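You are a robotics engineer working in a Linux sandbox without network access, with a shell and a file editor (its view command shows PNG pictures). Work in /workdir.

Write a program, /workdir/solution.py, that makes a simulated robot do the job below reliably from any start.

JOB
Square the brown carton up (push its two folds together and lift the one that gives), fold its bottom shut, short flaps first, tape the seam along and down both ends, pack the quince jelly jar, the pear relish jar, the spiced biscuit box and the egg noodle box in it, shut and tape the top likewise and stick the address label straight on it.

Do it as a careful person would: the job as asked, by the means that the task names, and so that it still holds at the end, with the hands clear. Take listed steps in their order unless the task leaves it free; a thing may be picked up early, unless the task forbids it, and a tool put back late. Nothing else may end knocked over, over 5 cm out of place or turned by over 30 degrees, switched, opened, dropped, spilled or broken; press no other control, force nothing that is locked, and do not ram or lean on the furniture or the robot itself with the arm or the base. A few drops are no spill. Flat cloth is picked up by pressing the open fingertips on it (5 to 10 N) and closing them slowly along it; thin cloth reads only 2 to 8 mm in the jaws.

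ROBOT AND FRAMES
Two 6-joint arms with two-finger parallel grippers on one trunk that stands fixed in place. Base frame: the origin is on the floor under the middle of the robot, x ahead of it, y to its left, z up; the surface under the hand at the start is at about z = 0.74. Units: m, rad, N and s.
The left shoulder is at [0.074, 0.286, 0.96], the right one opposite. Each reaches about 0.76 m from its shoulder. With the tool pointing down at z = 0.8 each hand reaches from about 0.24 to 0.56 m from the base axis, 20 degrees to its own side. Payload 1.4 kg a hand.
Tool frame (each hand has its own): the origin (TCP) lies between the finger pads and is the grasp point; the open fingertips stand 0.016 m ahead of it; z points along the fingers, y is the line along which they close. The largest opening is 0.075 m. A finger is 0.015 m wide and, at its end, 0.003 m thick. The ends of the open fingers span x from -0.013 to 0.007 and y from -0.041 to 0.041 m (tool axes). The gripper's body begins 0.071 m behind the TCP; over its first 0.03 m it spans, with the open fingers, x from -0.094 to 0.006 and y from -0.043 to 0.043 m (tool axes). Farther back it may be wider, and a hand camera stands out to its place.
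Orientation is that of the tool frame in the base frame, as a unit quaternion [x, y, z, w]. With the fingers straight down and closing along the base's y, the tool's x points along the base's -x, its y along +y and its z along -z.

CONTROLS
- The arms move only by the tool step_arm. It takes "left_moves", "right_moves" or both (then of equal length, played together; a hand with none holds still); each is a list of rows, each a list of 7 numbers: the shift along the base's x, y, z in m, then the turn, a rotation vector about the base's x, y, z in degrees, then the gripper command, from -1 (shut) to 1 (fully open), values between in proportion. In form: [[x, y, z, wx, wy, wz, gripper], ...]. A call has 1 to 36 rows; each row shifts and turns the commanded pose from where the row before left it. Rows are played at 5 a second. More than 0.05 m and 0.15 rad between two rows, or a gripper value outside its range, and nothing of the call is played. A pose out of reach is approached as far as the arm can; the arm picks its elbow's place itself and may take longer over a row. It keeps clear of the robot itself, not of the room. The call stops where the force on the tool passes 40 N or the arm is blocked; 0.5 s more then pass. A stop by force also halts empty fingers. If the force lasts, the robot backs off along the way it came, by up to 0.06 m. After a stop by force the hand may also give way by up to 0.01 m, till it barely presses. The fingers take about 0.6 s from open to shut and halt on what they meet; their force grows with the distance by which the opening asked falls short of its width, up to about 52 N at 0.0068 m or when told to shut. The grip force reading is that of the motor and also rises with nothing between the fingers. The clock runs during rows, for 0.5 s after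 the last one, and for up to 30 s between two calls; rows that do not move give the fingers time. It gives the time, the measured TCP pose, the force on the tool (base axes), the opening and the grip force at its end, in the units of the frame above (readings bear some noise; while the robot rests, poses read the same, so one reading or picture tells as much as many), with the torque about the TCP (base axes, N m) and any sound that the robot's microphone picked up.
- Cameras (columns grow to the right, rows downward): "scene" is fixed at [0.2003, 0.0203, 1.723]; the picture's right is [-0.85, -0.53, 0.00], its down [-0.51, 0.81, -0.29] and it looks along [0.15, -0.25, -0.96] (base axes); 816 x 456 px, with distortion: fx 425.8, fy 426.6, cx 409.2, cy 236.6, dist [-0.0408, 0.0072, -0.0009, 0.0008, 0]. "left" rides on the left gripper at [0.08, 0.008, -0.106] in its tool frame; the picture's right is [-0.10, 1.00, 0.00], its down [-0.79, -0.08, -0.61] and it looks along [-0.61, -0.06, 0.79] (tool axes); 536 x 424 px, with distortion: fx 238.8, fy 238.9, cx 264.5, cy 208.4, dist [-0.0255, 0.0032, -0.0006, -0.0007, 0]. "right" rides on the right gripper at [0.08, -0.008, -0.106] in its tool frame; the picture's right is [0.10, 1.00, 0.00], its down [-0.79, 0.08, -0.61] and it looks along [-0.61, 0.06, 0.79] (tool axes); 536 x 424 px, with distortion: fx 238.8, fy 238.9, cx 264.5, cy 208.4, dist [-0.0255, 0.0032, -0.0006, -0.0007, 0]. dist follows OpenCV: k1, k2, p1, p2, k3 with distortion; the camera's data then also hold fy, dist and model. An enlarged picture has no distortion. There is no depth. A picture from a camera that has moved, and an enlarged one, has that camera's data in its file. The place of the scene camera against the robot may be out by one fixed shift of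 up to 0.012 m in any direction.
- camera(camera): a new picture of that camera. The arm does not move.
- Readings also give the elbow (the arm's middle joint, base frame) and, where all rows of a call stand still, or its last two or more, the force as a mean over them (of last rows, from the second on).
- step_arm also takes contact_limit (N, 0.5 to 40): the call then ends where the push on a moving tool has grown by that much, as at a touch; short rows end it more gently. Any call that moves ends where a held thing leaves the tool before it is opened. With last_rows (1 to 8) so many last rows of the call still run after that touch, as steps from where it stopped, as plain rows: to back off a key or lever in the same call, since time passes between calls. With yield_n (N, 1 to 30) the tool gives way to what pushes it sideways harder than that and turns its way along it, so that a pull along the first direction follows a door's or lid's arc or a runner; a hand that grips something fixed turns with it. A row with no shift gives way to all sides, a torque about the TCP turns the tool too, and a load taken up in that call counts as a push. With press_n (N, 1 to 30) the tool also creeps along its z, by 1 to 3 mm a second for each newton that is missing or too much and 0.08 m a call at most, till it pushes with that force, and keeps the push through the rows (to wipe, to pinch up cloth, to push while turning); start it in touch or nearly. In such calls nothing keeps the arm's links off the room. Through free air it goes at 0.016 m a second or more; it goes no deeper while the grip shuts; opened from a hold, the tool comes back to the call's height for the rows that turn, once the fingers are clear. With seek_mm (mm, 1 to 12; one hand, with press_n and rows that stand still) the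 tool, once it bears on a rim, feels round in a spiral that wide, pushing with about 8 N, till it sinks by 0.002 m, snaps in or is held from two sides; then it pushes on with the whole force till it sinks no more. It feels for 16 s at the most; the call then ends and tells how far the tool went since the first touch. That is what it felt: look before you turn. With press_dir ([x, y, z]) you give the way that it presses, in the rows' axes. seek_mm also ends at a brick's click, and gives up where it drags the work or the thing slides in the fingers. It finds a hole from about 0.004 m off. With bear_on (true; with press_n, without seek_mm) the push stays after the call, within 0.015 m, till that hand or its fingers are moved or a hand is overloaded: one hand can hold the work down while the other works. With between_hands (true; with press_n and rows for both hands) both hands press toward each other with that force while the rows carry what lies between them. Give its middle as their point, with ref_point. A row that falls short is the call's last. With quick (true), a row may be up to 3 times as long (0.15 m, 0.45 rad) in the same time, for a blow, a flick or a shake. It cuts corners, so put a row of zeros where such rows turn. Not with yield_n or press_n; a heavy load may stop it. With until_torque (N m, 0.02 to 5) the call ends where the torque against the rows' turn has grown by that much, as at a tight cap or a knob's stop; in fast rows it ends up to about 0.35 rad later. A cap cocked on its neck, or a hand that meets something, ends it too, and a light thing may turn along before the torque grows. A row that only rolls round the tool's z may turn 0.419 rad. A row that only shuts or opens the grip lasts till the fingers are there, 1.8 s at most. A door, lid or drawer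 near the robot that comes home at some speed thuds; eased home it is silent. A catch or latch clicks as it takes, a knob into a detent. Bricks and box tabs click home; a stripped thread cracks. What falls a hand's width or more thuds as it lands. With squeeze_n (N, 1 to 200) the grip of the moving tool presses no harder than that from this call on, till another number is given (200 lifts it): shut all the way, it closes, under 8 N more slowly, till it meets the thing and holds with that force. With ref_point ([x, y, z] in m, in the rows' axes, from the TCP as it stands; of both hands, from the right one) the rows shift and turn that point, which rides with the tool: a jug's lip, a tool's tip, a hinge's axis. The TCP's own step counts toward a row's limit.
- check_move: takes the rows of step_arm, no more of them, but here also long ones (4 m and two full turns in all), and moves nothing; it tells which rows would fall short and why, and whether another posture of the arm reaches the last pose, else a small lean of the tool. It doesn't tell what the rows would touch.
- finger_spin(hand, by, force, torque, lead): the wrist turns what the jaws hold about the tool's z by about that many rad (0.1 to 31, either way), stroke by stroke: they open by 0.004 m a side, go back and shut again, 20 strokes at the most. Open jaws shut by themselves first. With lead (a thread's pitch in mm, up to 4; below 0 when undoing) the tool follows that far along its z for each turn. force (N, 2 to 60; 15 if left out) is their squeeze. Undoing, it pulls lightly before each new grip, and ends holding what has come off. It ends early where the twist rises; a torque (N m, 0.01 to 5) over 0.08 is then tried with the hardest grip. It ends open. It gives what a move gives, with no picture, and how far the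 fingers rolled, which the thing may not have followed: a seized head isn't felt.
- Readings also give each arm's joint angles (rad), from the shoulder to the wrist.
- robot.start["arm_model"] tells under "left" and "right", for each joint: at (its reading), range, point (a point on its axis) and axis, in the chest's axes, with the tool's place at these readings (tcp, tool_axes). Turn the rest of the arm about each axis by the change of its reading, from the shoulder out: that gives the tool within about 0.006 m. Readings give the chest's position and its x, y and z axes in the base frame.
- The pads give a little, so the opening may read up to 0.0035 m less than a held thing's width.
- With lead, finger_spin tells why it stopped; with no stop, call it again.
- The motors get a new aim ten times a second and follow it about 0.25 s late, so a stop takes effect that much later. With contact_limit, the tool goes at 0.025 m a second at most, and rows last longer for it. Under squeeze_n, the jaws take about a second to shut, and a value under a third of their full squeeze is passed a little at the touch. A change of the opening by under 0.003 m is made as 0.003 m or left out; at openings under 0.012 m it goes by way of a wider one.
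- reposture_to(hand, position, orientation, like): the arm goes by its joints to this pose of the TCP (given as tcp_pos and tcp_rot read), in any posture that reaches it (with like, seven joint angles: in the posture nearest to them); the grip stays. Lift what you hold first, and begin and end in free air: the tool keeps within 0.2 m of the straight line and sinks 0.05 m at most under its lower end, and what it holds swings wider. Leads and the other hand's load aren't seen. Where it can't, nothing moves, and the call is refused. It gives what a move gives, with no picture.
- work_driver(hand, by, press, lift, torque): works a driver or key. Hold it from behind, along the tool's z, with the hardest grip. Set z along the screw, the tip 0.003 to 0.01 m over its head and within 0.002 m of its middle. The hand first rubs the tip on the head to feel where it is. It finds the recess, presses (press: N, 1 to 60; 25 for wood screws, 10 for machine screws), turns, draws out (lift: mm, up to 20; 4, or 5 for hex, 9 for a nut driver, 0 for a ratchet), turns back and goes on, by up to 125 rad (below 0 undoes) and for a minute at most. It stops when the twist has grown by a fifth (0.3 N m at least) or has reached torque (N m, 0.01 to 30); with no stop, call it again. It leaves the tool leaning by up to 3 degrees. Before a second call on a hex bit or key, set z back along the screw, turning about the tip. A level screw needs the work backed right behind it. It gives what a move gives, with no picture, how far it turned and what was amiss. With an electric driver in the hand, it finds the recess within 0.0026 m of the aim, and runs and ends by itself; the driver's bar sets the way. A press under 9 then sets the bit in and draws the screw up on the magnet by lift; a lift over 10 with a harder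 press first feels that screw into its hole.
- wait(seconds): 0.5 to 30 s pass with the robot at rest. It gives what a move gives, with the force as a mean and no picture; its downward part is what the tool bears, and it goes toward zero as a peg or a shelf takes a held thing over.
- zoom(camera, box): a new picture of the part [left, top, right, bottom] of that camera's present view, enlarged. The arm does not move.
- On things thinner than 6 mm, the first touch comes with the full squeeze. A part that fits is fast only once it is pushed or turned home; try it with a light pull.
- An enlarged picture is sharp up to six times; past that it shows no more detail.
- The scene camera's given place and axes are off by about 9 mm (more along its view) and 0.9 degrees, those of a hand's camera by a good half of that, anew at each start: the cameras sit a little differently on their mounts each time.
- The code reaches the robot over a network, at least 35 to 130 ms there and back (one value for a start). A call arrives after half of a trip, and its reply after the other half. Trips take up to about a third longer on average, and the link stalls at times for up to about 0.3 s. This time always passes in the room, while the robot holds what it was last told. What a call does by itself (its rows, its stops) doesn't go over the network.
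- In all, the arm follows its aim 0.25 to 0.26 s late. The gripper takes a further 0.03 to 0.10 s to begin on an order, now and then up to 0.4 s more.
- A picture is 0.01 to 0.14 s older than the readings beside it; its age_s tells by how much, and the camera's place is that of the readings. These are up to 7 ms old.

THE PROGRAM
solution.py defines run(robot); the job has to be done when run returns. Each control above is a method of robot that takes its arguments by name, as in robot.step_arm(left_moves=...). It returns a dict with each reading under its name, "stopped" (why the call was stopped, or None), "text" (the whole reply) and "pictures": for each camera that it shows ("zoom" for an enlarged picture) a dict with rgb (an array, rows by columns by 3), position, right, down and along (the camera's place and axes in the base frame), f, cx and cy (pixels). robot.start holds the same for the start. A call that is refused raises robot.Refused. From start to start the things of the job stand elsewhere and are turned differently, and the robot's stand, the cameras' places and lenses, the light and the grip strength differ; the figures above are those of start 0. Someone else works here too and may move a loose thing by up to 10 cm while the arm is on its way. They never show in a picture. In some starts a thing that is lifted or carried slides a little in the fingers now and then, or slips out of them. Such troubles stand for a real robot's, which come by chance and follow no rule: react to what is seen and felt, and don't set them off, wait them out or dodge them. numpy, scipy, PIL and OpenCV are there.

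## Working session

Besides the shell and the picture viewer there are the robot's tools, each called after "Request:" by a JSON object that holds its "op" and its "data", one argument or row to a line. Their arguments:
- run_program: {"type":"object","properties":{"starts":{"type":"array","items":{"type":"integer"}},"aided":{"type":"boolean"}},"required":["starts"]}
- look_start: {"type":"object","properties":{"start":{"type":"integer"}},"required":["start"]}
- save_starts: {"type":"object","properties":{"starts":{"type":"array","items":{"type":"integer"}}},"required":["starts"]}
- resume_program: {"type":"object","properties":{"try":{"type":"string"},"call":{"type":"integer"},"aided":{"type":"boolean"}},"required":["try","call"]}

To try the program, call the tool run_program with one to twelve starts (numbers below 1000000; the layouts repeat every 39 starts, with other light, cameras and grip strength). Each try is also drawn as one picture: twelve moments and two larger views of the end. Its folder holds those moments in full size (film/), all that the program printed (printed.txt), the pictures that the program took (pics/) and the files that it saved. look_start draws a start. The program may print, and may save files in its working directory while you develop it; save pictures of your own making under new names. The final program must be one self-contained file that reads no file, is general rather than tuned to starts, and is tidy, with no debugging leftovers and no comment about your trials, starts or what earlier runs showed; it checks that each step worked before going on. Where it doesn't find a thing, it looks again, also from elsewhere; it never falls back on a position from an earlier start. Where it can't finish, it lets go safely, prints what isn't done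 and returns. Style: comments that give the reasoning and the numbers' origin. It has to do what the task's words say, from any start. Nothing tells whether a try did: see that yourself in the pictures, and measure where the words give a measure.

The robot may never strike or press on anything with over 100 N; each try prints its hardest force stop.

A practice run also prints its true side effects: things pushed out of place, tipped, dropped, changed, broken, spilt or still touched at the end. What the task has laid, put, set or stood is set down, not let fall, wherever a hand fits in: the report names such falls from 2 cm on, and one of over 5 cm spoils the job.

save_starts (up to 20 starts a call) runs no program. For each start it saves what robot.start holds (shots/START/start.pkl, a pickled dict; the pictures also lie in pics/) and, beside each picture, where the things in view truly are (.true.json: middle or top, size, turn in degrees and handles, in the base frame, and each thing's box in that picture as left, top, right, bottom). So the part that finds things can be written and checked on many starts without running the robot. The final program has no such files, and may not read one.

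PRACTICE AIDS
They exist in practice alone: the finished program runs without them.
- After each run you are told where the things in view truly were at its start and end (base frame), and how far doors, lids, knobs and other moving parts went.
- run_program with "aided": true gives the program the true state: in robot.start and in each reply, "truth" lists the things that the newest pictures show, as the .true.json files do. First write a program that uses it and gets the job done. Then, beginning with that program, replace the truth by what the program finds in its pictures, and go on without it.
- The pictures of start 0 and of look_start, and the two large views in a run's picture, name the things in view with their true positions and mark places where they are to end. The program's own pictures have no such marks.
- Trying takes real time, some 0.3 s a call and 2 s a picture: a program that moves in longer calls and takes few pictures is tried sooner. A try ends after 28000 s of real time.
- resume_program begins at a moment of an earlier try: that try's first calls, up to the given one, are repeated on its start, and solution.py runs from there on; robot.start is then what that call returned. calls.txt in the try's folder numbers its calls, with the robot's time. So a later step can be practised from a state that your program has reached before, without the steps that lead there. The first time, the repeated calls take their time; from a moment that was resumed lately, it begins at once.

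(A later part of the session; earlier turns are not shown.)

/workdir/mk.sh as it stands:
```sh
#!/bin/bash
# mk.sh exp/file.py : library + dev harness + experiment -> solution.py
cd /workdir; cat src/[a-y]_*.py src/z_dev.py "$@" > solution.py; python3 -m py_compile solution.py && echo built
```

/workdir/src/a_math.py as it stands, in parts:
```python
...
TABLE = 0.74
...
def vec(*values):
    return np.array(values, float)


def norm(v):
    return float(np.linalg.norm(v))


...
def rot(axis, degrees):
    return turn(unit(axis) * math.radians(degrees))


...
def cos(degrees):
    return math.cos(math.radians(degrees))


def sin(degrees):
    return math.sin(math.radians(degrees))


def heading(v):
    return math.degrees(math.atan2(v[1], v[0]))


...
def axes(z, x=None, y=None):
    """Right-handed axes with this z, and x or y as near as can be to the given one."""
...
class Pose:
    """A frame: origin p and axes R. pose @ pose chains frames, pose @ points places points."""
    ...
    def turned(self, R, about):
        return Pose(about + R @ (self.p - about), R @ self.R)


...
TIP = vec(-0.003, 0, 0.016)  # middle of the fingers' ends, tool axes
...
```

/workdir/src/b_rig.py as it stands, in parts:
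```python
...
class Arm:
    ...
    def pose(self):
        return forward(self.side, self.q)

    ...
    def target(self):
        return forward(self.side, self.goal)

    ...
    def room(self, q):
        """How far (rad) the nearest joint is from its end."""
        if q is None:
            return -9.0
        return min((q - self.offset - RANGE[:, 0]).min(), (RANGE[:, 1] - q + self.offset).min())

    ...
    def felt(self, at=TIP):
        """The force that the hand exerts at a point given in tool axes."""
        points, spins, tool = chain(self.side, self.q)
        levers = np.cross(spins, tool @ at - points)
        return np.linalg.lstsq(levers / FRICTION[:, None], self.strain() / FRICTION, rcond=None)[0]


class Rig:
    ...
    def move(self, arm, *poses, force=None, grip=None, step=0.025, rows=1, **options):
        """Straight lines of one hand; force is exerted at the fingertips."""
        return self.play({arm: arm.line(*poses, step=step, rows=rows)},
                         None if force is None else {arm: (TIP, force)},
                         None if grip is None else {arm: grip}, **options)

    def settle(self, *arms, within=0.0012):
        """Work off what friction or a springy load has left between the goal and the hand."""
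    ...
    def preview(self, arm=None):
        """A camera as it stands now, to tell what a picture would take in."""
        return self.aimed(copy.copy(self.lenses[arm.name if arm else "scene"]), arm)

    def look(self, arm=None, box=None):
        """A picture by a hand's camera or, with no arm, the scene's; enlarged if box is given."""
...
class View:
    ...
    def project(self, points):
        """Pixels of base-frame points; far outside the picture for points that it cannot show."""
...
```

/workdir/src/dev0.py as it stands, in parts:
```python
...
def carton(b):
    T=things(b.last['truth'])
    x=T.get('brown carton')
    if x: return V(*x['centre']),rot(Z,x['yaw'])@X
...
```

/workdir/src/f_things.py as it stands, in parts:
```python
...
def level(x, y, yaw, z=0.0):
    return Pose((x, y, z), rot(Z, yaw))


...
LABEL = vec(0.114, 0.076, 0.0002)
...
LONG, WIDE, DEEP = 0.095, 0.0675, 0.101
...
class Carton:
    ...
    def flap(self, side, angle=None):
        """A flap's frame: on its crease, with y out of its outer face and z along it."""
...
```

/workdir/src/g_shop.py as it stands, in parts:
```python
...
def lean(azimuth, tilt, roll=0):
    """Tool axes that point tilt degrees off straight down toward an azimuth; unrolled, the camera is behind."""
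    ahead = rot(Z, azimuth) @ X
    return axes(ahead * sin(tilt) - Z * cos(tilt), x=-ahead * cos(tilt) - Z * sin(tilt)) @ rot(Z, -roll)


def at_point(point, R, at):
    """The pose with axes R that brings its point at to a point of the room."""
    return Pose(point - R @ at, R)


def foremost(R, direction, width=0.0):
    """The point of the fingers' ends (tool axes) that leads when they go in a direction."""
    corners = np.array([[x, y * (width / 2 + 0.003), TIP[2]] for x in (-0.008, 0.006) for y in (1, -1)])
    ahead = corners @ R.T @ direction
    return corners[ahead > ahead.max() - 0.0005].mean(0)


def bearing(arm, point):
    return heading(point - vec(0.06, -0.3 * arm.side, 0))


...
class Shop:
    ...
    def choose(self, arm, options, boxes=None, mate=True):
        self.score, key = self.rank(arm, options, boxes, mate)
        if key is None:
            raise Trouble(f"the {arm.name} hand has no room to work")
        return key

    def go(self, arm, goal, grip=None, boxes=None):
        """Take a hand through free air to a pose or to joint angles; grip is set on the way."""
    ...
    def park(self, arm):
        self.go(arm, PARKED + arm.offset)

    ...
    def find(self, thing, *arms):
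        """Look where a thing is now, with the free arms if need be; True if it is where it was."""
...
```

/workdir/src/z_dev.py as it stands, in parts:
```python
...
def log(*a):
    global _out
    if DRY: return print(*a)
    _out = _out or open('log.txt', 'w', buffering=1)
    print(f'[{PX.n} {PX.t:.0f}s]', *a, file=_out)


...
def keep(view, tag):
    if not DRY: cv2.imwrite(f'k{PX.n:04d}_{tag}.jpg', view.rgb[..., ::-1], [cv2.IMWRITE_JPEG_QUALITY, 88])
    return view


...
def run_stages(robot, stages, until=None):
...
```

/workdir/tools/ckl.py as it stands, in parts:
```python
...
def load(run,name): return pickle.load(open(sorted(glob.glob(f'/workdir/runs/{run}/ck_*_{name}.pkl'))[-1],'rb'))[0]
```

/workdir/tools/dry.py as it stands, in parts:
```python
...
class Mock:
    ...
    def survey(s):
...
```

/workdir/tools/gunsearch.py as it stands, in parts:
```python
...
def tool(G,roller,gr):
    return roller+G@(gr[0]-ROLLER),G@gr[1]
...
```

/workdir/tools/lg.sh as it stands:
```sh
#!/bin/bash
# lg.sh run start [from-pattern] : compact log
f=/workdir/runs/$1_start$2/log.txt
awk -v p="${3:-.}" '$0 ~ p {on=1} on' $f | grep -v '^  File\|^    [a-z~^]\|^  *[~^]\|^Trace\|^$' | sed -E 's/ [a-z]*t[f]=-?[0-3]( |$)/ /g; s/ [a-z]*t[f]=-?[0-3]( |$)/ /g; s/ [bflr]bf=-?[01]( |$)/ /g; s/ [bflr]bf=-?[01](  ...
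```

```bash
cd /workdir; cat src/e_sight.py; python3 - <<'E'
import json
t=json.load(open('/workdir/shots/0/pics/000_scene.true.json')) if __import__('os').path.exists('/workdir/shots/0/pics/000_scene.true.json') else None
print(json.dumps(t)[:2500] if t else __import__('os').listdir('/workdir/shots/0'))
E
```

```text
# ---------------------------------------------------------------- seeing
# Every thing has a model of boxes and cans. It is first sought by its colour in a map of the
# table, and its edges are then fitted to those in the pictures of any or all of the cameras.

def tints(rgb):
    """ln(red / green), ln(blue / green) and ln(green); shade changes little but the last."""
    red, green, blue = np.moveaxis(np.log(rgb.astype(np.float32) + 8), -1, 0)
    return np.stack([red - green, blue - green, green], -1)


# Ranges of the three tints, wide enough for sun, shade and the cameras' colour casts.
PAINTS = {
    "table": ((-0.3, 0.07), (-0.45, -0.07), (3.2, 5.6)),
    "tan": ((0.09, 0.75), (-0.95, -0.2), (3.0, 9)),
    "jar": ((0.05, 9), (-9, -0.65), (0, 9)),
    "red": ((0.85, 9), (-9, 0.1), (0, 9)),
    "card": ((-0.02, 0.2), (-0.28, 0.1), (4.4, 9)),
    "lid": ((-0.04, 0.7), (-9, 0.04), (2.5, 9)),
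    "teal": ((-9, -0.35), (-0.55, 0.2), (2.4, 9)),
    "purple": ((0.2, 9), (0.3, 9), (0, 9)),
    "blue": ((-1.2, -0.02), (0.08, 9), (2.9, 9)),
    "orange": ((0.04, 1.2), (-9, -0.12), (3.0, 9)),
    "white": ((-0.08, 0.16), (-0.18, 0.15), (5.0, 9)),
    "black": ((-0.2, 0.3), (-0.3, 0.3), (0, 4.65)),
}


def painted(colours, paint):
    """How surely (0 to 1) tints are of a paint."""
    if paint == "not table":
        return 1 - painted(colours, "table")
    low, high = np.array(PAINTS[paint], np.float32).T
    inside = np.minimum(colours - low, high - colours) / np.float32([0.05, 0.08, 0.3])
    return np.clip(0.5 + inside, 0, 1).prod(-1)


def colours_at(view, pixels):
    return tints(cv2.remap(view.rgb, pixels.astype(np.float32), None, cv2.INTER_LINEAR, borderMode=cv2.BORDER_REPLICATE))


def visible(view, points, others=()):
    """Which points are in the picture and hidden neither by an arm nor by the shapes others."""
    pixels = view.project(points)
    shown = ((pixels > 2) & (pixels < np.subtract(view.size, 3))).all(1)
    away = points[shown] - view.pose.p
    depth = np.linalg.norm(away, axis=1)
    rays = away / depth[:, None]
    to_balls = view.blockers[:, :3] - view.pose.p
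    along = rays @ to_balls.T
    free = ~((along > 0) & (along < depth[:, None])
             & ((to_balls ** 2).sum(1) - along ** 2 < view.blockers[:, 3] ** 2)).any(1)
    for shape in others:
        free &= shape.cast(view.pose.p, rays)[0] > depth - 0.006
    shown[shown] = free & (rays @ view.pose.R[:, 2] > 0.3)
    return shown


CELL = 0.005
MAP = np.stack(np.meshgrid(np.arange(0.1, 0.95, CELL), np.arange(-0.95, 0.55, CELL), indexing="ij"), -1)


def colour_map(views, paints, height):
    """For each cell of the map, at a height, the share of the views that show one of the paints."""
    points = np.dstack([MAP, np.full(MAP.shape[:2], height)])
    total, count = np.zeros(MAP.shape[:2]), np.full(MAP.shape[:2], 0.3)
    for view in views:
        shown = visible(view, points[::2, ::2].reshape(-1, 3)).reshape(points[::2, ::2].shape[:2])
        shown = np.kron(shown, np.ones((2, 2)))[:len(MAP), :MAP.shape[1]] * (1 if view.arm else 2)
        colours = colours_at(view, view.project(points))
        total += shown * np.max([painted(colours, paint) for paint in paints], 0)
        count += shown
    return (total / count).astype(np.float32)


def patches(shares, size, yaws, near=None, reach=9, count=4):
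    """The (x, y, yaw) at which a rectangle best covers a patch of a map and nothing around it."""
    cells = np.arange(-int(norm(size) / 2 / CELL) - 5, int(norm(size) / 2 / CELL) + 6) * CELL
    grid = np.stack(np.meshgrid(cells, cells, indexing="ij"), -1)
    scores = []
    for yaw in yaws:
        beyond = (np.abs(grid @ rot(Z, yaw)[:2, :2]) - np.divide(size, 2)).max(-1)
        inside, ring = beyond < 0, (beyond > 0.004) & (beyond < 0.022)
        scores.append(cv2.filter2D(shares, -1, inside / inside.sum() - 0.7 * ring / ring.sum()))
    scores, found = np.array(scores), []
    if near is not None:
        scores[:, np.linalg.norm(MAP - near[:2], axis=-1) > reach] = -9
    for _ in range(count):
        k, i, j = np.unravel_index(scores.argmax(), scores.shape)
        if scores[k, i, j] > 0.15:
            found.append(vec(*MAP[i, j], yaws[k]))
        scores[:, np.linalg.norm(MAP - MAP[i, j], axis=-1) < min(0.04, 0.8 * min(size))] = -9
    return found


def border(shares, width, nearest, farthest):
    """The (x, y, yaw) of the line, about along y, behind which the shares rise the most, and by how much."""
    grid = np.stack(np.meshgrid(np.arange(-0.08, 0.081, CELL), np.arange(-width / 2, width / 2, CELL), indexing="ij"), -1)
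    found = []
    for yaw in np.arange(-6, 6.1, 0.5):
        behind = grid @ vec(cos(yaw), sin(yaw))
        kernel = np.clip(behind / CELL, -1, 1) * (np.abs(behind) < 0.02)
        rise = cv2.filter2D(shares, -1, 2 * kernel / np.abs(kernel).sum(), borderType=cv2.BORDER_CONSTANT)
        rise[(MAP[..., 0] < nearest) | (MAP[..., 0] > farthest)] = 0
        found.append(((*MAP.reshape(-1, 2)[rise.argmax()], yaw), rise.max()))
    return max(found, key=lambda f: f[1])


class Outline:
    """The edges of a model that one view can show, and the picture's edges across each of them."""

    STEP = 0.0005

    def __init__(self, view, shapes, others, spacing):
        self.view, eye = view, view.pose.p
        edges = [shape.edges(eye, spacing) for shape in shapes]
        self.shares = [shares for shares, _ in edges]
        points, along = self.place(shapes), np.vstack([along for _, along in edges])
        depth = np.linalg.norm(points - eye, axis=1)
        side = np.cross((points - eye) / depth[:, None], along)
        length = np.linalg.norm(side, axis=1)
        side /= length[:, None] + 1e-9
        # A ray on either side of an edge tells if it is an outline, a crease, or hidden.
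        hits = []
        for sign in (-1, 1):
            rays = (points + 0.0005 * sign * side - eye) / depth[:, None]
            depths, normals = map(np.array, zip(*(shape.cast(eye, rays) for shape in shapes)))
            first, each = depths.argmin(0), np.arange(len(rays))
            hits.append((depths[first, each] - depth, normals[first, each], first))
        (gap_a, normal_a, part_a), (gap_b, normal_b, part_b) = hits
        paints = np.array([shape.paint or "" for shape in shapes])
        smooth = ((np.maximum(gap_a, gap_b) < 0.007) & ((normal_a * normal_b).sum(1) > 0.9)
                  & (paints[part_a] == paints[part_b]))
        paints = paints[np.where(gap_a < gap_b, part_a, part_b)]
        self.kept = ((np.abs(np.minimum(gap_a, gap_b)) < 0.007) & ~smooth & (length > 0.25) & (paints != "")
                     & visible(view, points, others))
        rim = np.maximum(gap_a, gap_b) > 1
        self.side = (side * np.where(gap_a < gap_b, 1, -1)[:, None])[self.kept]
        self.points, self.along, self.paints, self.rim = (a[self.kept] for a in (points, along, paints, rim))
        self.weights = np.where(rim, 1, 0.5)[self.kept] * length[self.kept]
        self.pixel = float(np.median(depth)) / view.f

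    def place(self, shapes):
        return np.vstack([shape.pose @ (shares * shape.half) for shape, shares in zip(shapes, self.shares)])

    def profiles(self, reach, blur):
        """For each point, how well an edge of the picture fits at each offset across the outline."""
        view, count = self.view, round(reach / self.STEP)
        pixels = view.project(self.points)
        across = (view.project(self.points + self.STEP * self.side) - pixels)[:, None] * np.arange(-count, count + 1)[:, None]
        colours = np.mean([colours_at(view, view.project(self.points + slide * self.along)[:, None] + across)
                           for slide in (-0.002, -0.0007, 0.0007, 0.002)], 0)
        half = max(1, round(self.pixel / self.STEP))
        change = np.roll(colours, half, 1) - np.roll(colours, -half, 1)
        strength = cv2.blur((change ** 2 * np.float32([3, 3, 1])).sum(-1), (half | 1, 1))
        peaks = (strength >= np.roll(strength, 1, 1)) & (strength > np.roll(strength, -1, 1))
        peaks[:, :half + 1] = peaks[:, -half - 1:] = False
        own = np.zeros(strength.shape, np.float32)
        for paint in set(self.paints):
            own[self.paints == paint] = painted(colours[self.paints == paint], paint)
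        inner, outer = np.roll(own, 2 * half + 1, 1), np.roll(own, -2 * half - 1, 1)
        fitting = peaks * strength / (strength + 0.02) * (0.15 + 0.85 * inner) * (1 - 0.35 * outer * self.rim[:, None])
        width = math.hypot(blur, 0.6 * self.pixel) / self.STEP
        bell = np.exp(-0.5 * (np.arange(-int(3 * width), int(3 * width) + 1) / width) ** 2)
        spread = fitting * 0
        for offset, height in enumerate(bell, -int(3 * width)):
            spread = np.maximum(spread, height * np.roll(fitting, offset, 1))
        return spread


class Fit:
    """The values at which model(values), a list of shapes, best fits the views' edges.

    spread is how far each value may be from the guess. quality is the share of the model's
    visible edges that were found, and doubt how far each value could still be out."""

    def __init__(self, model, guess, spread, views, others=(), spacing=0.008):
        guess, spread = np.array(guess, float), np.array(spread, float)
        self.values, self.quality, self.doubt = guess, 0.0, spread
        chance = np.random.default_rng(0)
        for share, blur in ((1, 0.003), (0.35, 0.0016), (0.12, 0.0009)):
            shapes = model(self.values)
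            self.outlines = [o for o in (Outline(view, shapes, others, spacing) for view in views) if len(o.points) > 5]
            if not self.outlines:
                return
            nudged = [model(self.values + 0.01 * step) for step in np.diag(spread)]
            slopes = np.vstack([np.transpose([((o.place(n)[o.kept] - o.points) * o.side).sum(1) / 0.01 for n in nudged])
                                for o in self.outlines])
            reach = min(0.07, 0.007 + 2.2 * share * np.linalg.norm(slopes, axis=1).max())
            profiles = np.vstack([o.profiles(reach, blur) for o in self.outlines])
            weights = np.concatenate([o.weights / math.sqrt(1 + o.pixel / 0.001) for o in self.outlines])
            length, weights = weights.sum() * spacing, weights / weights.sum()
            rows, so_far = np.arange(len(profiles)), (self.values - guess) / spread

            def found(steps):
                columns = np.rint(steps @ slopes.T / Outline.STEP).astype(int) + profiles.shape[1] // 2
                return profiles[rows, np.clip(columns, 0, profiles.shape[1] - 1)]

            # Random search, narrowing on the best few; a slight pull keeps unseen values at the guess.
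            steps = chance.normal(size=(int(2500 * share), len(guess))) * share
            steps[0] = 0
            for scale in share * 0.6 * 0.68 ** np.arange(9):
                scores = found(steps) @ weights - 0.003 * ((steps + so_far) ** 2).sum(1)
                best = steps[np.argsort(-scores)[:12]]
                jitter = chance.normal(size=(30, 12, len(guess))) * (chance.random((30, 12, len(guess))) < 0.55)
                steps = np.vstack([best, *(best + scale * jitter)])
            self.values = self.values + best[0] * spread
        support = found(best[:1])[0] * weights
        self.quality = float(support.sum())
        # Each 3 cm of edge that was found counts as one measurement good to 1.5 mm.
        knowledge = (slopes.T * support) @ slopes * length / 0.03 / 0.0015 ** 2
        self.doubt = spread * np.sqrt(np.diag(np.linalg.inv(knowledge + np.eye(len(guess)))))
{"time_s": 0.0, "things": [{"name": "brown carton", "centre": [0.398, -0.234, 0.742], "size": [0.19, 0.101, 0.004], "yaw": -84.0, "tilt": 0, "foot_top_z": [0.74, 0.743]}, {"name": "quince jelly jar", "centre": [0.303, 0.07, 0.782], "size": [0.051, 0.051, 0.068], "yaw": -88.0, "tilt": 0, "foot_top_z": [0.748, 0.816], "box": [360, 358, 371, 375]}, {"name": "brown carton inside", "top": [0.354, -0.238, 0.811], "size": [0.178, 0.123], "yaw": -84.0}, {"name": "pear relish jar", "centre": [0.306, -0.026, 0.782], "size": [0.051, 0.051, 0.068], "yaw": -88.0, "tilt": 0, "foot_top_z": [0.748, 0.816], "box": [368, 310, 394, 334]}, {"name": "spiced biscuit box", "centre": [0.388, 0.077, 0.776], "size": [0.075, 0.048, 0.056], "yaw": -88.0, "tilt": 0, "foot_top_z": [0.748, 0.804]}, {"name": "egg noodle box", "centre": [0.391, -0.033, 0.781], "size": [0.06, 0.044, 0.066], "yaw": -88.0, "tilt": 0, "foot_top_z":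 [0.748, 0.814], "box": [338, 280, 367, 312]}, {"name": "address label", "centre": [0.509, 0.029, 0.823], "size": [0.076, 0.114, 0.0], "yaw": -88.0, "tilt": 0, "foot_top_z": [0.822, 0.824], "box": [252, 263, 297, 319]}, {"name": "brown carton left bottom flap", "centre": [0.315, -0.215, 0.748], "handles": [[0.291, -0.239, 0.749]], "moves": "turns", "axis": [0.11, -0.99, 0.03], "pivot": [0.349, -0.211, 0.748], "now": 0.0, "shut_open": [90.0, 0.0], "box": [397, 223, 447, 284]}, {"name": "brown carton front bottom flap", "centre": [0.314, -0.243, 0.742], "handles": [[0.285, -0.215, 0.742]], "moves": "turns", "axis": [-0.11, 0.99, 0.0], "pivot": [0.348, -0.239, 0.742], "now": 0.0, "shut_open": [90.0, 0.0], "box": [399, 220, 456, 285]}, {"name": "brown carton left wall", "centre": [0.395, -0.206, 0.748], "moves": "turns", "axis": [-0.99, -0.11, 0.0], "pivot": [0.403, -0.273, 0.749], "now": 2.0, "shut_open": [90.0, 0.0], "box": [360, 206, 421, 272]}, {"name": "parts board", "centre": [0.434, 0.026, 0.744], "size": [0.21, 0.33, 0.008], "yaw": -88.0, "tilt": 0, "foot_top_z": [0.74, 0.748], "box": [235, 240, 408, 395]}, {"name": "brown carton back bottom flap", "centre": [0.328, -0.377, 0.75], "handles": [[0.305, -0.41, 0.75]], "moves": "turns", "axis": [0.11, -0.99, 0.0], "pivot": [0.362, -0.373, 0.75], "now": 0.0, "shut_open": [90.0, 0.0], "box": [428, 161, 480, 233]}, {"name": "brown carton back wall", "centre": [0.413, -0.368, 0.75], "moves": "turns", "axis": [-0.99, -0.11, 0.0], "pivot": [0.423, -0.462, 0.748], "now": 178.0, "shut_open": [90.0, 0.0], "box": [385, 194, 4
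```

```bash
cd /workdir; cat > exp/lab1.py <<'E'


def lab_truth():
    x = PX.T.get('address label'); return x and f"L={x['centre']} yaw={x['yaw']} tilt={x['tilt']} z={x.get('foot_top_z')} size={x['size']}"
def shot(s, tag, p, r=0.09):
    for arm in (None, s.right, s.left):
        lens = s.rig.preview(arm); u = lens.project(p); h = r * lens.f / norm(p - lens.pose.p)
        box = np.r_[np.maximum(u - h, 0), np.minimum(u + h, lens.size)]
        if (box[2:] - box[:2]).min() > 20: keep(s.rig.look(arm, box), f'{tag}_{arm.name[0] if arm else "s"}')
    log('SHOT', tag, lab_truth(), 'F', s.left.felt().round(1), 'w', s.left.width, 'err', (1000 * (s.left.pose.p - s.left.target.p)).round())
def pick(s):
    rig, left, right = s.rig, s.left, s.right
    mode = int(abs(rig.robot.start['right_tcp_pos'][0]) * 1e4) % 2
    s.find(s.feeder)
    lab = s.feeder.pose @ Pose(0.075 * Z)
    grips = [at_point(vec(-0.057 + 0.015, 0, 0), axes(X * sin(t) - Z * cos(t), y=sign * Z), vec(0, 0, TIP[2])) for t in (60,) for sign in (1, -1)]
    top = s.carton.pose
    place = level(*(s.carton.flap('far', 0) @ (-DEEP / 2 * Z))[:2], heading(top.R[:, 0]), TABLE + 0.010)
    grip = s.choose(left, [(g, [(lab @ g, 0.024), (lab @ Pose(-0.04 * X + 0.02 * Z) @ g, 0.024), (place @ g + 0.01 * Z, 0)]) for g in grips], s.room(s.feeder, *s.goods))
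    s.go(left, lab @ Pose(-0.035 * X + 0.03 * Z) @ grip, grip=0.03)
    side = lab @ vec(-0.05, 0, 0)
    R = lean(heading(lab.R[:, 1]) - 25, 62, 0)
    cands = [at_point(side + 0.02 * Z, lean(heading(lab.R[:, 1]) + a, t, r), d * Z) for a in (-40, -25, -10) for t in (55, 65, 75) for r in (-90, 90, 0) for d in (0.17, 0.21)]
    s.go(right, s.choose(right, [(c, [(c, 0.075)]) for c in cands]))
    s.find(s.feeder); lab = s.feeder.pose @ Pose(0.075 * Z)
    rig.move(left, lab @ Pose(-0.022 * X) @ grip, step=0.012); rig.settle(left)
    rig.move(left, lab @ grip, step=0.008); rig.settle(left)
    shot(s, 'a', side)
    rig.move(left, left.target, grip=0.008, rows=5)
    rig.move(left, left.target, grip=0, rows=4, squeeze_n=25)
    shot(s, 'b', side)
    way = (-X + 0.15 * Z) if mode else (-0.2 * X + Z)
    log('mode', mode)
    for k, d in enumerate((0.015, 0.04, 0.08, 0.125)):
        rig.move(left, lab @ Pose(d * way) @ grip, step=0.008)
        shot(s, f'c{k}', left.tip + 0.04 * lab.R[:, 0], 0.11)
    rig.move(left, lab @ Pose(-0.1 * X + 0.15 * Z) @ grip)
    shot(s, 'd', left.tip + 0.04 * lab.R[:, 0], 0.11)
    s.park(right)
    s.lab = place, grip
def stick(s):
    rig, left, right = s.rig, s.left, s.right
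    place, grip = s.lab; tool = place @ grip
    s.go(left, tool.turned(rot(place.R[:, 1], -15), tool @ TIP) + 0.08 * Z)
    R = lean(bearing(right, place.p), 25, 0); low = foremost(R, -Z)
    s.go(right, at_point(place @ vec(0.03, 0, 0.13), R, low), grip=0)
    shot(s, 'e', place.p + 0.04 * Z, 0.12)
    rig.move(left, tool + 0.04 * Z, step=0.012); shot(s, 'f', place.p + 0.02 * Z, 0.12)
    rig.move(left, tool + 0.006 * Z, step=0.008); rig.settle(left); shot(s, 'g', place.p, 0.12)
    rig.move(right, at_point(place @ vec(0.01, 0, 0.015), R, low))
    rig.move(right, at_point(place @ vec(0.01, 0, 0), R, low), force=-6 * Z, rows=4)
    rig.move(right, at_point(place @ vec(0.05, 0, 0), R, low), force=-6 * Z, step=0.008)
    shot(s, 'h', place.p, 0.12)
    rig.move(left, left.target, grip=0.008, rows=4); shot(s, 'i', place.p, 0.12)
    rig.move(left, left.target - 0.012 * place.R[:, 0], step=0.004); shot(s, 'j', place.p, 0.12)
    rig.move(left, left.target - 0.03 * place.R[:, 0], step=0.006); shot(s, 'k', place.p, 0.12)
    rig.move(left, left.target - 0.03 * place.R[:, 0] + 0.08 * Z)
    rig.move(right, at_point(place @ vec(-0.05, 0, 0), R, low), force=-6 * Z, step=0.008)
    rig.move(right, right.target + 0.1 * Z); shot(s, 'l', place.p, 0.12)
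STAGES = [('survey', lambda s: s.survey()), ('pick', pick), ('stick', stick)]
def run(robot): run_stages(robot, STAGES)
E
./mk.sh exp/lab1.py; python3 - <<'E'
import pickle
for n in range(0,12):
    s=pickle.load(open(f'/workdir/shots/{n}/start.pkl','rb')); print(n,int(abs(s['right_tcp_pos'][0])*1e4)%2,end='; ')
E
export OMP_NUM_THREADS=1; cat tools/drypatch.py; python3 tools/dry.py -v 0 | tail -22
```

```text
built
0 0; 1 1; 2 0; 3 1; 4 1; 5 1; 6 0; 7 0; 8 0; 9 1; 10 1; 11 1; _pu=pick_up
def pick_up(shop,arm,thing,grip,width,*a):
    arm.mock_w=width; return _pu(shop,arm,thing,grip,width,*a)
_sd=set_down
def set_down(shop,arm,*a,**k):
    r=_sd(shop,arm,*a,**k); arm.mock_w=0.003; return r
_pi=put_in
def put_in(shop,*a,**k):
    r=_pi(shop,*a,**k); shop.right.mock_w=0.003; return r
choose l 1.17 #0/2 az=2 tilt=60 x=[-0.  1.  0.] 0.0s  <pick:2489>
choose r 1.40 #19/54 az=67 tilt=55 x=[-0.9  0.4 -0. ] 0.0s  <pick:2494>
SHOT a None F [0. 0. 0.] w 0.03 err [-0.  0. -0.]
SHOT b None F [0. 0. 0.] w 0.003 err [-0.  0. -0.]
mode 0
SHOT c0 None F [0. 0. 0.] w 0.003 err [-0.  0. -0.]
SHOT c1 None F [0. 0. 0.] w 0.003 err [-0.  0. -0.]
SHOT c2 None F [0. 0. 0.] w 0.003 err [-0.  0. -0.]
SHOT c3 None F [0. 0. 0.] w 0.003 err [-0.  0. -0.]
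SHOT d None F [0. 0. 0.] w 0.003 err [-0.  0. -0.]
SHOT e None F [0. 0. 0.] w 0.003 err [-0.  0. -0.]
SHOT f None F [0. 0. 0.] w 0.003 err [-0.  0. -0.]
SHOT g None F [0. 0. 0.] w 0.003 err [-0.  0. -0.]
SHOT h None F [0. 0. 0.] w 0.003 err [-0.  0. -0.]
SHOT i None F [0. 0. 0.] w 0.008000000000000002 err [-0.  0. -0.]
SHOT j None F [0. 0. 0.] w 0.008000000000000002 err [-0.  0. -0.]
SHOT k None F [0. 0. 0.] w 0.008000000000000002 err [-0.  0. -0.]
SHOT l None F [0. 0. 0.] w 0.008000000000000002 err [-0.  0. -0.]
done to stick call 71 t=55
ok 1 of 1 time 55
```

Request:
{"op": "run_program", "data": {
  "starts": [0,9],
  "aided": true
}}

```text
start 0: the program ran to its end; ended at 151 s after 116 calls; force stops 0; side effects: none; picture: runs/051_start0/film.png
truly, at the start (base frame, m): brown carton middle [0.398, -0.234, 0.742], turned -84.0 degrees; quince jelly jar middle [0.303, 0.07, 0.782], turned -88.0 degrees; brown carton inside top [0.354, -0.238, 0.811], turned -84.0 degrees; pear relish jar middle [0.306, -0.026, 0.782], turned -88.0 degrees; spiced biscuit box middle [0.388, 0.077, 0.776], turned -88.0 degrees; egg noodle box middle [0.391, -0.033, 0.781], turned -88.0 degrees; address label middle [0.509, 0.029, 0.823], turned -88.0 degrees; brown carton left bottom flap middle [0.315, -0.215, 0.748], turned to 0.0 degrees (shut 90.0, open 0.0); brown carton front bottom flap middle [0.314, -0.243, 0.742], turned to 0.0 degrees (shut 90.0, open 0.0); brown carton left wall middle [0.395, -0.206, 0.748], turned to 2.0 degrees (shut 90.0, open 0.0); parts board middle [0.434, 0.026, 0.744], turned -88.0 degrees; brown carton back bottom flap middle [0.328, -0.377, 0.75], turned to 0.0 degrees (shut 90.0, open 0.0); brown carton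 back wall middle [0.413, -0.368, 0.75], turned to 178.0 degrees (shut 90.0, open 0.0); brown carton left top flap middle [0.476, -0.198, 0.748], turned to 0.0 degrees (shut 90.0, open 0.0); brown carton front top flap middle [0.483, -0.225, 0.742], turned to 0.0 degrees (shut 90.0, open 0.0); label feeder middle [0.535, 0.029, 0.785], turned -88.0 degrees
truly, at the end (base frame, m): brown carton middle [0.399, -0.205, 0.742], turned -83.0 degrees; quince jelly jar middle [0.303, 0.07, 0.782], turned -88.0 degrees; brown carton inside top [0.355, -0.21, 0.811], turned -83.0 degrees; pear relish jar middle [0.306, -0.026, 0.782], turned -88.0 degrees; spiced biscuit box middle [0.388, 0.077, 0.776], turned -88.0 degrees; egg noodle box middle [0.391, -0.033, 0.781], turned -88.0 degrees; address label middle [0.414, -0.339, 0.752], turned -174.0 degrees; brown carton left wall middle [0.396, -0.178, 0.748], turned to 2.0 degrees (shut 90.0, open 0.0); brown carton back wall middle [0.415, -0.339, 0.75], turned to 178.0 degrees (shut 90.0, open 0.0); brown carton front bottom flap middle [0.315, -0.215, 0.742], turned to 0.6 degrees (shut 90.0, open 0.0); brown carton front top flap middle [0.484, -0.195, 0.742], turned to -0.0 degrees (shut 90.0, open 0.0); brown carton left bottom flap middle [0.315, -0.187, 0.748], turned to -0.1 degrees (shut 90.0, open 0.0); brown carton left top flap middle [0.477, -0.168, 0.748], turned to 0.0 degrees (shut 90.0, open 0.0); brown carton back bottom flap middle [0.33, -0.349, 0.75], turned to -0.1 degrees (shut 90.0, open 0.0); brown carton back top flap middle [0.499, -0.329, 0.75], turned to 0.0 degrees (shut 90.0, open 0.0); blue tape gun middle [0.427, -0.588, 0.777], turned 1.0 degrees
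truly, parts that move: brown carton left bottom flap turns from 90 (shut) to 0 (open) degrees: 0 at the start, -0.1 to 0 on the way, -0.1 at the end; brown carton front bottom flap turns from 90 (shut) to 0 (open) degrees: 0 at the start, 0 to 0.6 on the way, 0.6 at the end; brown carton left wall turns from 90 (shut) to 0 (open) degrees: 2 at the start, 2 to 2 on the way, 2 at the end; brown carton back bottom flap turns from 90 (shut) to 0 (open) degrees: 0 at the start, -0.1 to 0 on the way, -0.1 at the end; brown carton back wall turns from 90 (shut) to 0 (open) degrees: 178 at the start, 178 to 178 on the way, 178 at the end; brown carton left top flap turns from 90 (shut) to 0 (open) degrees: 0 at the start, 0 to 0 on the way, 0 at the end; brown carton front top flap turns from 90 (shut) to 0 (open) degrees: 0 at the start, 0 to 0 on the way, -0 at the end; brown carton back top flap turns from 90 (shut) to 0 (open) degrees: 0 at the start, 0 to 0 on the way, 0 at the end
done to stick call 116 t=151

start 9: the program ran to its end; ended at 87 s after 38 calls; force stops 0; side effects: none; picture: runs/051_start9/film.png
truly, at the start (base frame, m): brown carton middle [0.477, -0.168, 0.742], turned -112.0 degrees; quince jelly jar middle [0.353, 0.123, 0.782], turned -86.0 degrees; brown carton inside top [0.435, -0.151, 0.811], turned -112.0 degrees; pear relish jar middle [0.36, 0.027, 0.782], turned -86.0 degrees; spiced biscuit box middle [0.437, 0.133, 0.776], turned -86.0 degrees; egg noodle box middle [0.446, 0.024, 0.781], turned -86.0 degrees; address label middle [0.561, 0.091, 0.823], turned -86.0 degrees; brown carton front bottom flap middle [0.398, -0.136, 0.742], turned to 0.0 degrees (shut 90.0, open 0.0); brown carton left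 bottom flap middle [0.412, -0.112, 0.748], turned to 0.0 degrees (shut 90.0, open 0.0); brown carton back bottom flap middle [0.347, -0.261, 0.75], turned to 0.0 degrees (shut 90.0, open 0.0); brown carton right bottom flap middle [0.341, -0.288, 0.744], turned to -0.0 degrees (shut 90.0, open 0.0); brown carton left wall middle [0.487, -0.143, 0.748], turned to 2.0 degrees (shut 90.0, open 0.0); parts board middle [0.486, 0.085, 0.744], turned -86.0 degrees; brown carton back wall middle [0.426, -0.293, 0.75], turned to 178.0 degrees (shut 90.0, open 0.0); label feeder middle [0.587, 0.093, 0.785], turned -86.0 degrees; brown carton left top flap middle [0.562, -0.173, 0.748], turned to 0.0 degrees (shut 90.0, open 0.0)
truly, at the end (base frame, m): brown carton middle [0.477, -0.168, 0.742], turned -112.0 degrees; quince jelly jar middle [0.353, 0.123, 0.782], turned -86.0 degrees; brown carton inside top [0.435, -0.151, 0.811], turned -112.0 degrees; pear relish jar middle [0.36, 0.027, 0.782], turned -86.0 degrees; spiced biscuit box middle [0.437, 0.133, 0.776], turned -86.0 degrees; egg noodle box middle [0.446, 0.024, 0.781], turned -86.0 degrees; address label middle [0.561, 0.091, 0.823], turned -86.0 degrees; brown carton right bottom flap middle [0.341, -0.288, 0.744], turned to -0.0 degrees (shut 90.0, open 0.0); brown carton back bottom flap middle [0.347, -0.261, 0.75], turned to 0.0 degrees (shut 90.0, open 0.0); blue tape gun middle [0.479, -0.535, 0.777], turned 0.0 degrees; brown carton right wall middle [0.416, -0.319, 0.744], turned to 2.0 degrees (shut 90.0, open 0.0); parts board middle [0.48, -0.536, 0.744], turned -90.0 degrees; brown carton back wall middle [0.426, -0.293, 0.75], turned to 178.0 degrees (shut 90.0, open 0.0); brown carton right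 top flap middle [0.491, -0.349, 0.744], turned to -0.0 degrees (shut 90.0, open 0.0)
truly, parts that move: brown carton front bottom flap turns from 90 (shut) to 0 (open) degrees: 0 at the start, 0 to 0 on the way, 0 at the end; brown carton left bottom flap turns from 90 (shut) to 0 (open) degrees: 0 at the start, 0 to 0 on the way, 0 at the end; brown carton back bottom flap turns from 90 (shut) to 0 (open) degrees: 0 at the start, 0 to 0 on the way, 0 at the end; brown carton right bottom flap turns from 90 (shut) to 0 (open) degrees: -0 at the start, -0 to -0 on the way, -0 at the end; brown carton left wall turns from 90 (shut) to 0 (open) degrees: 2 at the start, 2 to 2 on the way, 2 at the end; brown carton back wall turns from 90 (shut) to 0 (open) degrees: 178 at the start, 178 to 178 on the way, 178 at the end; brown carton left top flap turns from 90 (shut) to 0 (open) degrees: 0 at the start, 0 to 0 on the way, 0 at the end; brown carton front top flap turns from 90 (shut) to 0 (open) degrees: 0 at the start, 0 to 0 on the way, 0 at the end
FAILED in pick Trouble('the left hand has no room to work') call 37 t=63
```

```bash
cd /workdir; W=220 tools/lg.sh 051 0 | tail -30; ls runs/051_start0/*.jpg | xargs -n1 basename | tr '\n' ' '; cat tools/mont.py tools/vs.py
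```

```text
[36 64s] == ck survey
[37 64s] FIND the label feeder q=0.78 [0.5 0.027 1.991] moved [0. -0. 1.] <pick:2484>
[37 64s] choose l 1.17 #0/2 az=2 tilt=60 x=[-0. 1. 0.] 0.0s <pick:2489>
[38 94s] choose r 1.40 #19/54 az=67 tilt=55 x=[-0.9 0.4 -0. ] 0.0s <pick:2494>
[42 98s] FIND the label feeder q=0.68 [0.5 0.027 1.946] moved [0. -0. -0.] <pick:2495>
[50 104s] SHOT a L=[0.509, 0.029, 0.823] yaw=-88.0 tilt=0 z=[0.822, 0.824] size=[0.076, 0.114, 0.0] F [1. 0.1 -0.2] w 0.031 err [-2. -1. -2.]
[55 108s] SHOT b L=[0.511, 0.029, 0.832] yaw=-88.0 tilt=0 z=[0.823, 0.841] size=[0.076, 0.114, 0.0] F [1.3 0. -2.9] w 0.0002 err [2. -3. 10.]
[55 108s] mode 0
[59 110s] SHOT c0 L=[0.504, 0.033, 0.834] yaw=-88.0 tilt=4 z=[0.823, 0.845] size=[0.076, 0.114, 0.0] F [0.8 -0.5 -1.3] w 0.0002 err [-1. 3. -2.]
[63 111s] SHOT c1 L=[0.496, 0.028, 0.846] yaw=-89.0 tilt=24 z=[0.823, 0.869] size=[0.076, 0.114, 0.0] F [0.1 -0.2 -0.5] w 0.0002 err [0. 1. -2.]
[67 113s] SHOT c2 L=[0.479, 0.025, 0.872] yaw=-89.0 tilt=43 z=[0.835, 0.908] size=[0.076, 0.114, 0.0] F [0.2 0. -0.1] w 0.0002 err [-0. -1. -3.]
[71 115s] SHOT c3 L=[0.47, 0.026, 0.916] yaw=-89.0 tilt=42 z=[0.88, 0.952] size=[0.076, 0.114, 0.0] F [-0.6 0.1 0. ] w 0.0002 err [-0. 1. -3.]
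[75 117s] SHOT d L=[0.395, 0.021, 0.942] yaw=-89.0 tilt=42 z=[0.906, 0.977] size=[0.076, 0.114, 0.0] F [0.1 -0.3 0.5] w 0.0002 err [0. -1. -4.]
[76 121s] == ck pick
[81 129s] SHOT e L=[0.415, -0.365, 0.81] yaw=-174.0 tilt=30 z=[0.785, 0.836] size=[0.076, 0.114, 0.0] F [-1. 2.5 0.8] w 0.0002 err [-0. -1. 1.]
[85 131s] SHOT f L=[0.413, -0.368, 0.777] yaw=-174.0 tilt=26 z=[0.752, 0.801] size=[0.076, 0.114, 0.0] F [0.4 -0.7 -0.8] w 0.0002 err [-0. -0. 3.]
[92 135s] SHOT g L=[0.413, -0.375, 0.76] yaw=-174.0 tilt=2 z=[0.749, 0.771] size=[0.076, 0.114, 0.0] F [-0.1 0.4 -0.4] w 0.0002 err [2. -3. 6.]
[98 140s] SHOT h L=[0.414, -0.374, 0.759] yaw=-174.0 tilt=2 z=[0.749, 0.77] size=[0.076, 0.114, 0.0] F [-0.6 1.1 0.1] w 0.0002 err [3. -2. 6.]
[102 142s] SHOT i L=[0.414, -0.373, 0.756] yaw=-174.0 tilt=2 z=[0.749, 0.762] size=[0.076, 0.114, 0.0] F [0.2 -0.9 -0.6] w 0.008 err [3. 1. 1.]
[106 143s] SHOT j L=[0.414, -0.373, 0.753] yaw=-174.0 tilt=2 z=[0.749, 0.758] size=[0.076, 0.114, 0.0] F [-1.2 3.5 1.3] w 0.008 err [-2. -5. 4.]
[110 145s] SHOT k L=[0.414, -0.373, 0.751] yaw=-174.0 tilt=2 z=[0.749, 0.753] size=[0.076, 0.114, 0.0] F [-2.4 5.8 2.4] w 0.008 err [-0. -6. 5.]
[116 151s] SHOT l L=[0.414, -0.339, 0.752] yaw=-174.0 tilt=0 z=[0.752, 0.753] size=[0.076, 0.114, 0.0] F [-1.2 2.1 1.8] w 0.008 err [1. 2. -7.]
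[116 151s] == ck stick
k0048_a_s.jpg k0049_a_r.jpg k0050_a_l.jpg k0053_b_s.jpg k0054_b_r.jpg k0055_b_l.jpg k0057_c0_s.jpg k0058_c0_r.jpg k0059_c0_l.jpg k0061_c1_s.jpg k0062_c1_r.jpg k0063_c1_l.jpg k0065_c2_s.jpg k0066_c2_r.jpg k0067_c2_l.jpg k0069_c3_s.jpg k0070_c3_r.jpg k0071_c3_l.jpg k0073_d_s.jpg k0074_d_r.jpg k0075_d_l.jpg k0079_e_s.jpg k0080_e_r.jpg k0081_e_l.jpg k0083_f_s.jpg k0084_f_r.jpg k0085_f_l.jpg k0090_g_s.jpg k0091_g_r.jpg k0092_g_l.jpg k0096_h_s.jpg k0097_h_r.jpg k0098_h_l.jpg k0100_i_s.jpg k0101_i_r.jpg k0102_i_l.jpg k0104_j_s.jpg k0105_j_r.jpg k0106_j_l.jpg k0108_k_s.jpg k0109_k_r.jpg k0110_k_l.jpg k0114_l_s.jpg k0115_l_r.jpg k0116_l_l.jpg import sys,cv2,numpy as np
def mont(files,cols,out,scale=1.0,labels=None):
    ims=[cv2.imread(f) if isinstance(f,str) else f for f in files]
    h=max(i.shape[0] for i in ims); w=max(i.shape[1] for i in ims)
    rows=(len(ims)+cols-1)//cols
    M=np.zeros((rows*h,cols*w,3),np.uint8)
    for k,i in enumerate(ims):
        i=i.copy()
        lab=labels[k] if labels else (files[k][-28:] if isinstance(files[k],str) else str(k))
        cv2.putText(i,lab,(4,14),0,0.45,(0,0,0),3);cv2.putText(i,lab,(4,14),0,0.45,(0,255,255),1)
        r,c=divmod(k,cols); M[r*h:r*h+i.shape[0],c*w:c*w+i.shape[1]]=i
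    if scale!=1: M=cv2.resize(M,None,fx=scale,fy=scale,interpolation=cv2.INTER_AREA if scale<1 else cv2.INTER_CUBIC)
    cv2.imwrite(out,M)
if __name__=='__main__':
    mont(sys.argv[4:],int(sys.argv[2]),sys.argv[1],float(sys.argv[3]))
import cv2,numpy as np,sys
im=[cv2.imread(f) for f in sys.argv[1:]]
def crop(i):
    r=np.where(i.max((1,2))>12)[0]; return i[:r.max()+1]
im=[crop(i) for i in im]; w=max(i.shape[1] for i in im)
cv2.imwrite('/workdir/view/m.png',np.vstack([np.pad(i,((0,2),(0,w-i.shape[1]),(0,0))) for i in im]))
```

```bash
cd /workdir; cat > tools/g.py <<'E'
"""g.py cols size files... : grid, each tile fitted in size x size -> view/m.png"""
import cv2,numpy as np,sys,os
c,S=int(sys.argv[1]),int(sys.argv[2]); fs=sys.argv[3:]; T=[]
for f in fs:
    i=cv2.imread(f); s=S/max(i.shape[:2]); i=cv2.resize(i,None,fx=s,fy=s,interpolation=cv2.INTER_AREA if s<1 else cv2.INTER_CUBIC); t=np.zeros((S,S,3),np.uint8); t[:min(S,i.shape[0]),:min(S,i.shape[1])]=i[:S,:S]
    l=os.path.basename(f)[1:-4]; cv2.putText(t,l,(3,12),0,0.4,(0,0,0),3); cv2.putText(t,l,(3,12),0,0.4,(0,255,255),1); T.append(t)
T+=[T[0]*0]*(-len(T)%c); cv2.imwrite('/workdir/view/m.png',np.vstack([np.hstack(T[k:k+c]) for k in range(0,len(T),c)]))
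E
cd runs/051_start0; python3 ../../tools/g.py 4 320 k0049* k0054* k0062* k0074* k0050* k0055* k0075* k0073* k0080* k0091* k0092* k0090* k0097* k0105* k0109* k0115*
```

```text
(no output)
```

View /workdir/view/m.png

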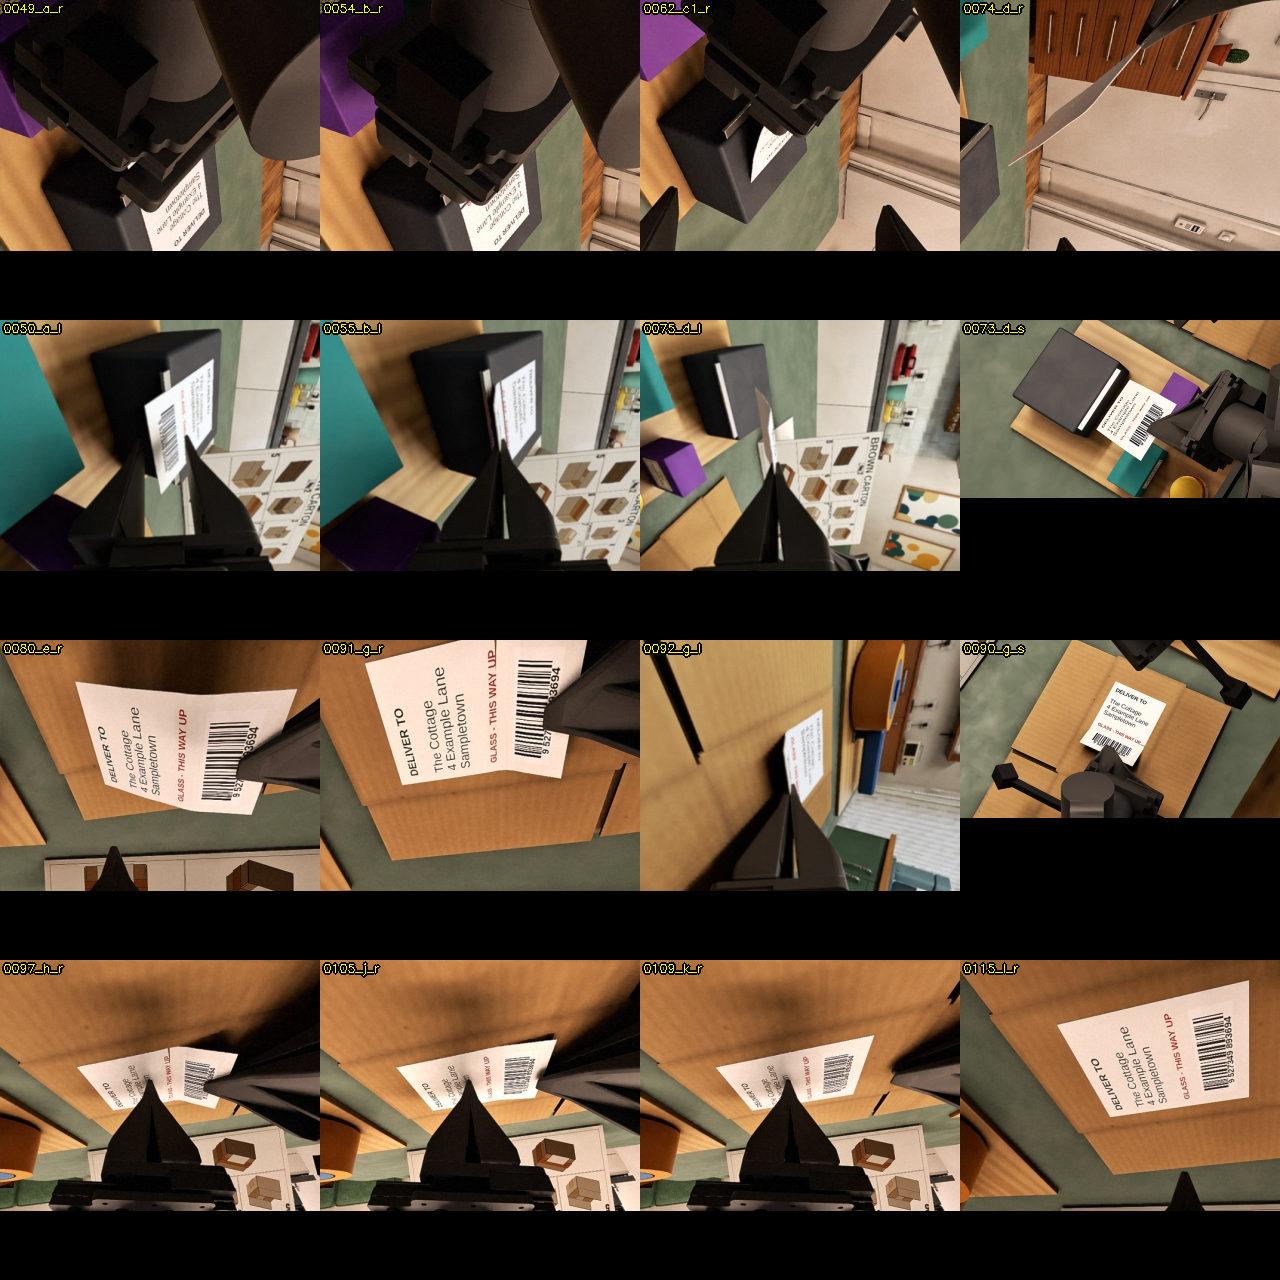

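```bash
cd /workdir
W=230 tools/lg.sh 048 0 'ck down2' | head -16; ls runs/048_start0/*.jpg | xargs -n1 basename | grep -n -i 'clamp\|half\|laid\|over'
```

```text
[426 675s] == ck down2
[426 675s] choose l 1.02 #29/54 az=-54 tilt=69 x=[0.7 0.7 -0.4] 0.0s <lay_over:2130>
[426 675s] choose r 1.16 #31/54 az=41 tilt=79 x=[-0.3 0. -1. ] 0.0s <lay_over:2130>
[432 694s] SEE q=0.60 n=3 d=[0. 0.] p=[0.423 -0.234 0.91 ] yaw=-93.8 skew=-2.3 folds=[90, 90, 90, 90] | C=[0.5, -0.235, 0.859] yaw=86 tilt=90 bbf=90 lbf=90 lw=92 rbf=90 <carton_moved:1429>
[439 701s] NOTE clamped l: F=[0.5 -6. -0.7] err=[1. 2. -3.] w=0.0004 r: F=[-1.1 4.7 0.3] err=[-0. 0. -0.] w=0.0000 C=[0.502, -0.235, 0.859] yaw=84 tilt=90 bbf=90 lbf=90 lw=92 rbf=90
[441 704s] NOTE half l: F=[0.1 -0. -0.1] err=[-6. -27. 21.] w=0.0004 r: F=[-0.5 -0.6 0.9] err=[-9. 21. 4.] w=0.0000 C=[0.432, -0.231, 0.742] yaw=74 tilt=0 bbf=90 fbf=90 lbf=90 lw=92 rbf=90
[444 708s] NOTE laid l: F=[-0.3 0.2 -3.5] err=[2. -35. 36.] w=0.0004 r: F=[0. 0. -5.2] err=[-3. 28. 27.] w=0.0000 C=[0.432, -0.23, 0.742] yaw=74 tilt=0 bbf=90 fbf=90 lbf=90 lw=92 rbf=90
[449 716s] SEE q=0.68 n=2 d=[-20. -13.] p=[0.376 -0.232 0.811] yaw=-107.8 skew=2.3 | C=[0.435, -0.241, 0.744] yaw=72 tilt=1 bbf=90 fbf=90 lbf=90 lw=92 rbf=90 <lay_over:2154>
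[449 716s] == ck lay
[449 716s] choose r 1.24 #9/18 az=-18 tilt=47 x=[-0.3 -1. 0. ] 0.0s <take_flap:1622>
[452 724s] SEE q=0.69 n=2 d=[2. 0.] p=[0.378 -0.233 0.811] yaw=-106.8 skew=2.3 folds=[0, 0, 0, -1] | C=[0.435, -0.243, 0.742] yaw=73 tilt=0 bbf=90 lbf=90 lw=92 rbf=90 <carton_moved:1429>
[459 736s] NOTE pinch l: F=[-0.2 -0.1 0.8] err=[0. -0. -1.] w=0.0004 r: F=[-1.4 0.2 0.7] err=[3. 1. -1.] w=0.0028 C=[0.449, -0.247, 0.777] yaw=73 tilt=45 bbf=90 lbf=90 lw=92 rbf=90
[462 743s] NOTE stood l: F=[-0.2 -0.1 0.8] err=[0. -0. -1.] w=0.0004 r: F=[0.1 -0.8 -3.1] err=[1. 3. 2.] w=0.0028 C=[0.39, -0.175, 0.792] yaw=8 tilt=90 bbf=90 btf=10 lbf=90 lw=92
[466 746s] SEE q=0.62 n=2 d=[-3. 12.] p=[0.387 -0.238 0.843] yaw=-171.4 skew=1.7 folds=[0, 0, 0, 1] | C=[0.388, -0.167, 0.792] yaw=9 tilt=90 bbf=90 lbf=90 lw=92 rbf=90 <stand_up:1678>
[466 746s] == ck stand2
[468 746s] FIND the biscuit box q=0.73 [0.378 0.077 92.027] moved [-1. 1. 0.] <look_goods:2451>
24:k0439_clamped.jpg
25:k0441_half.jpg
26:k0444_laid.jpg
```

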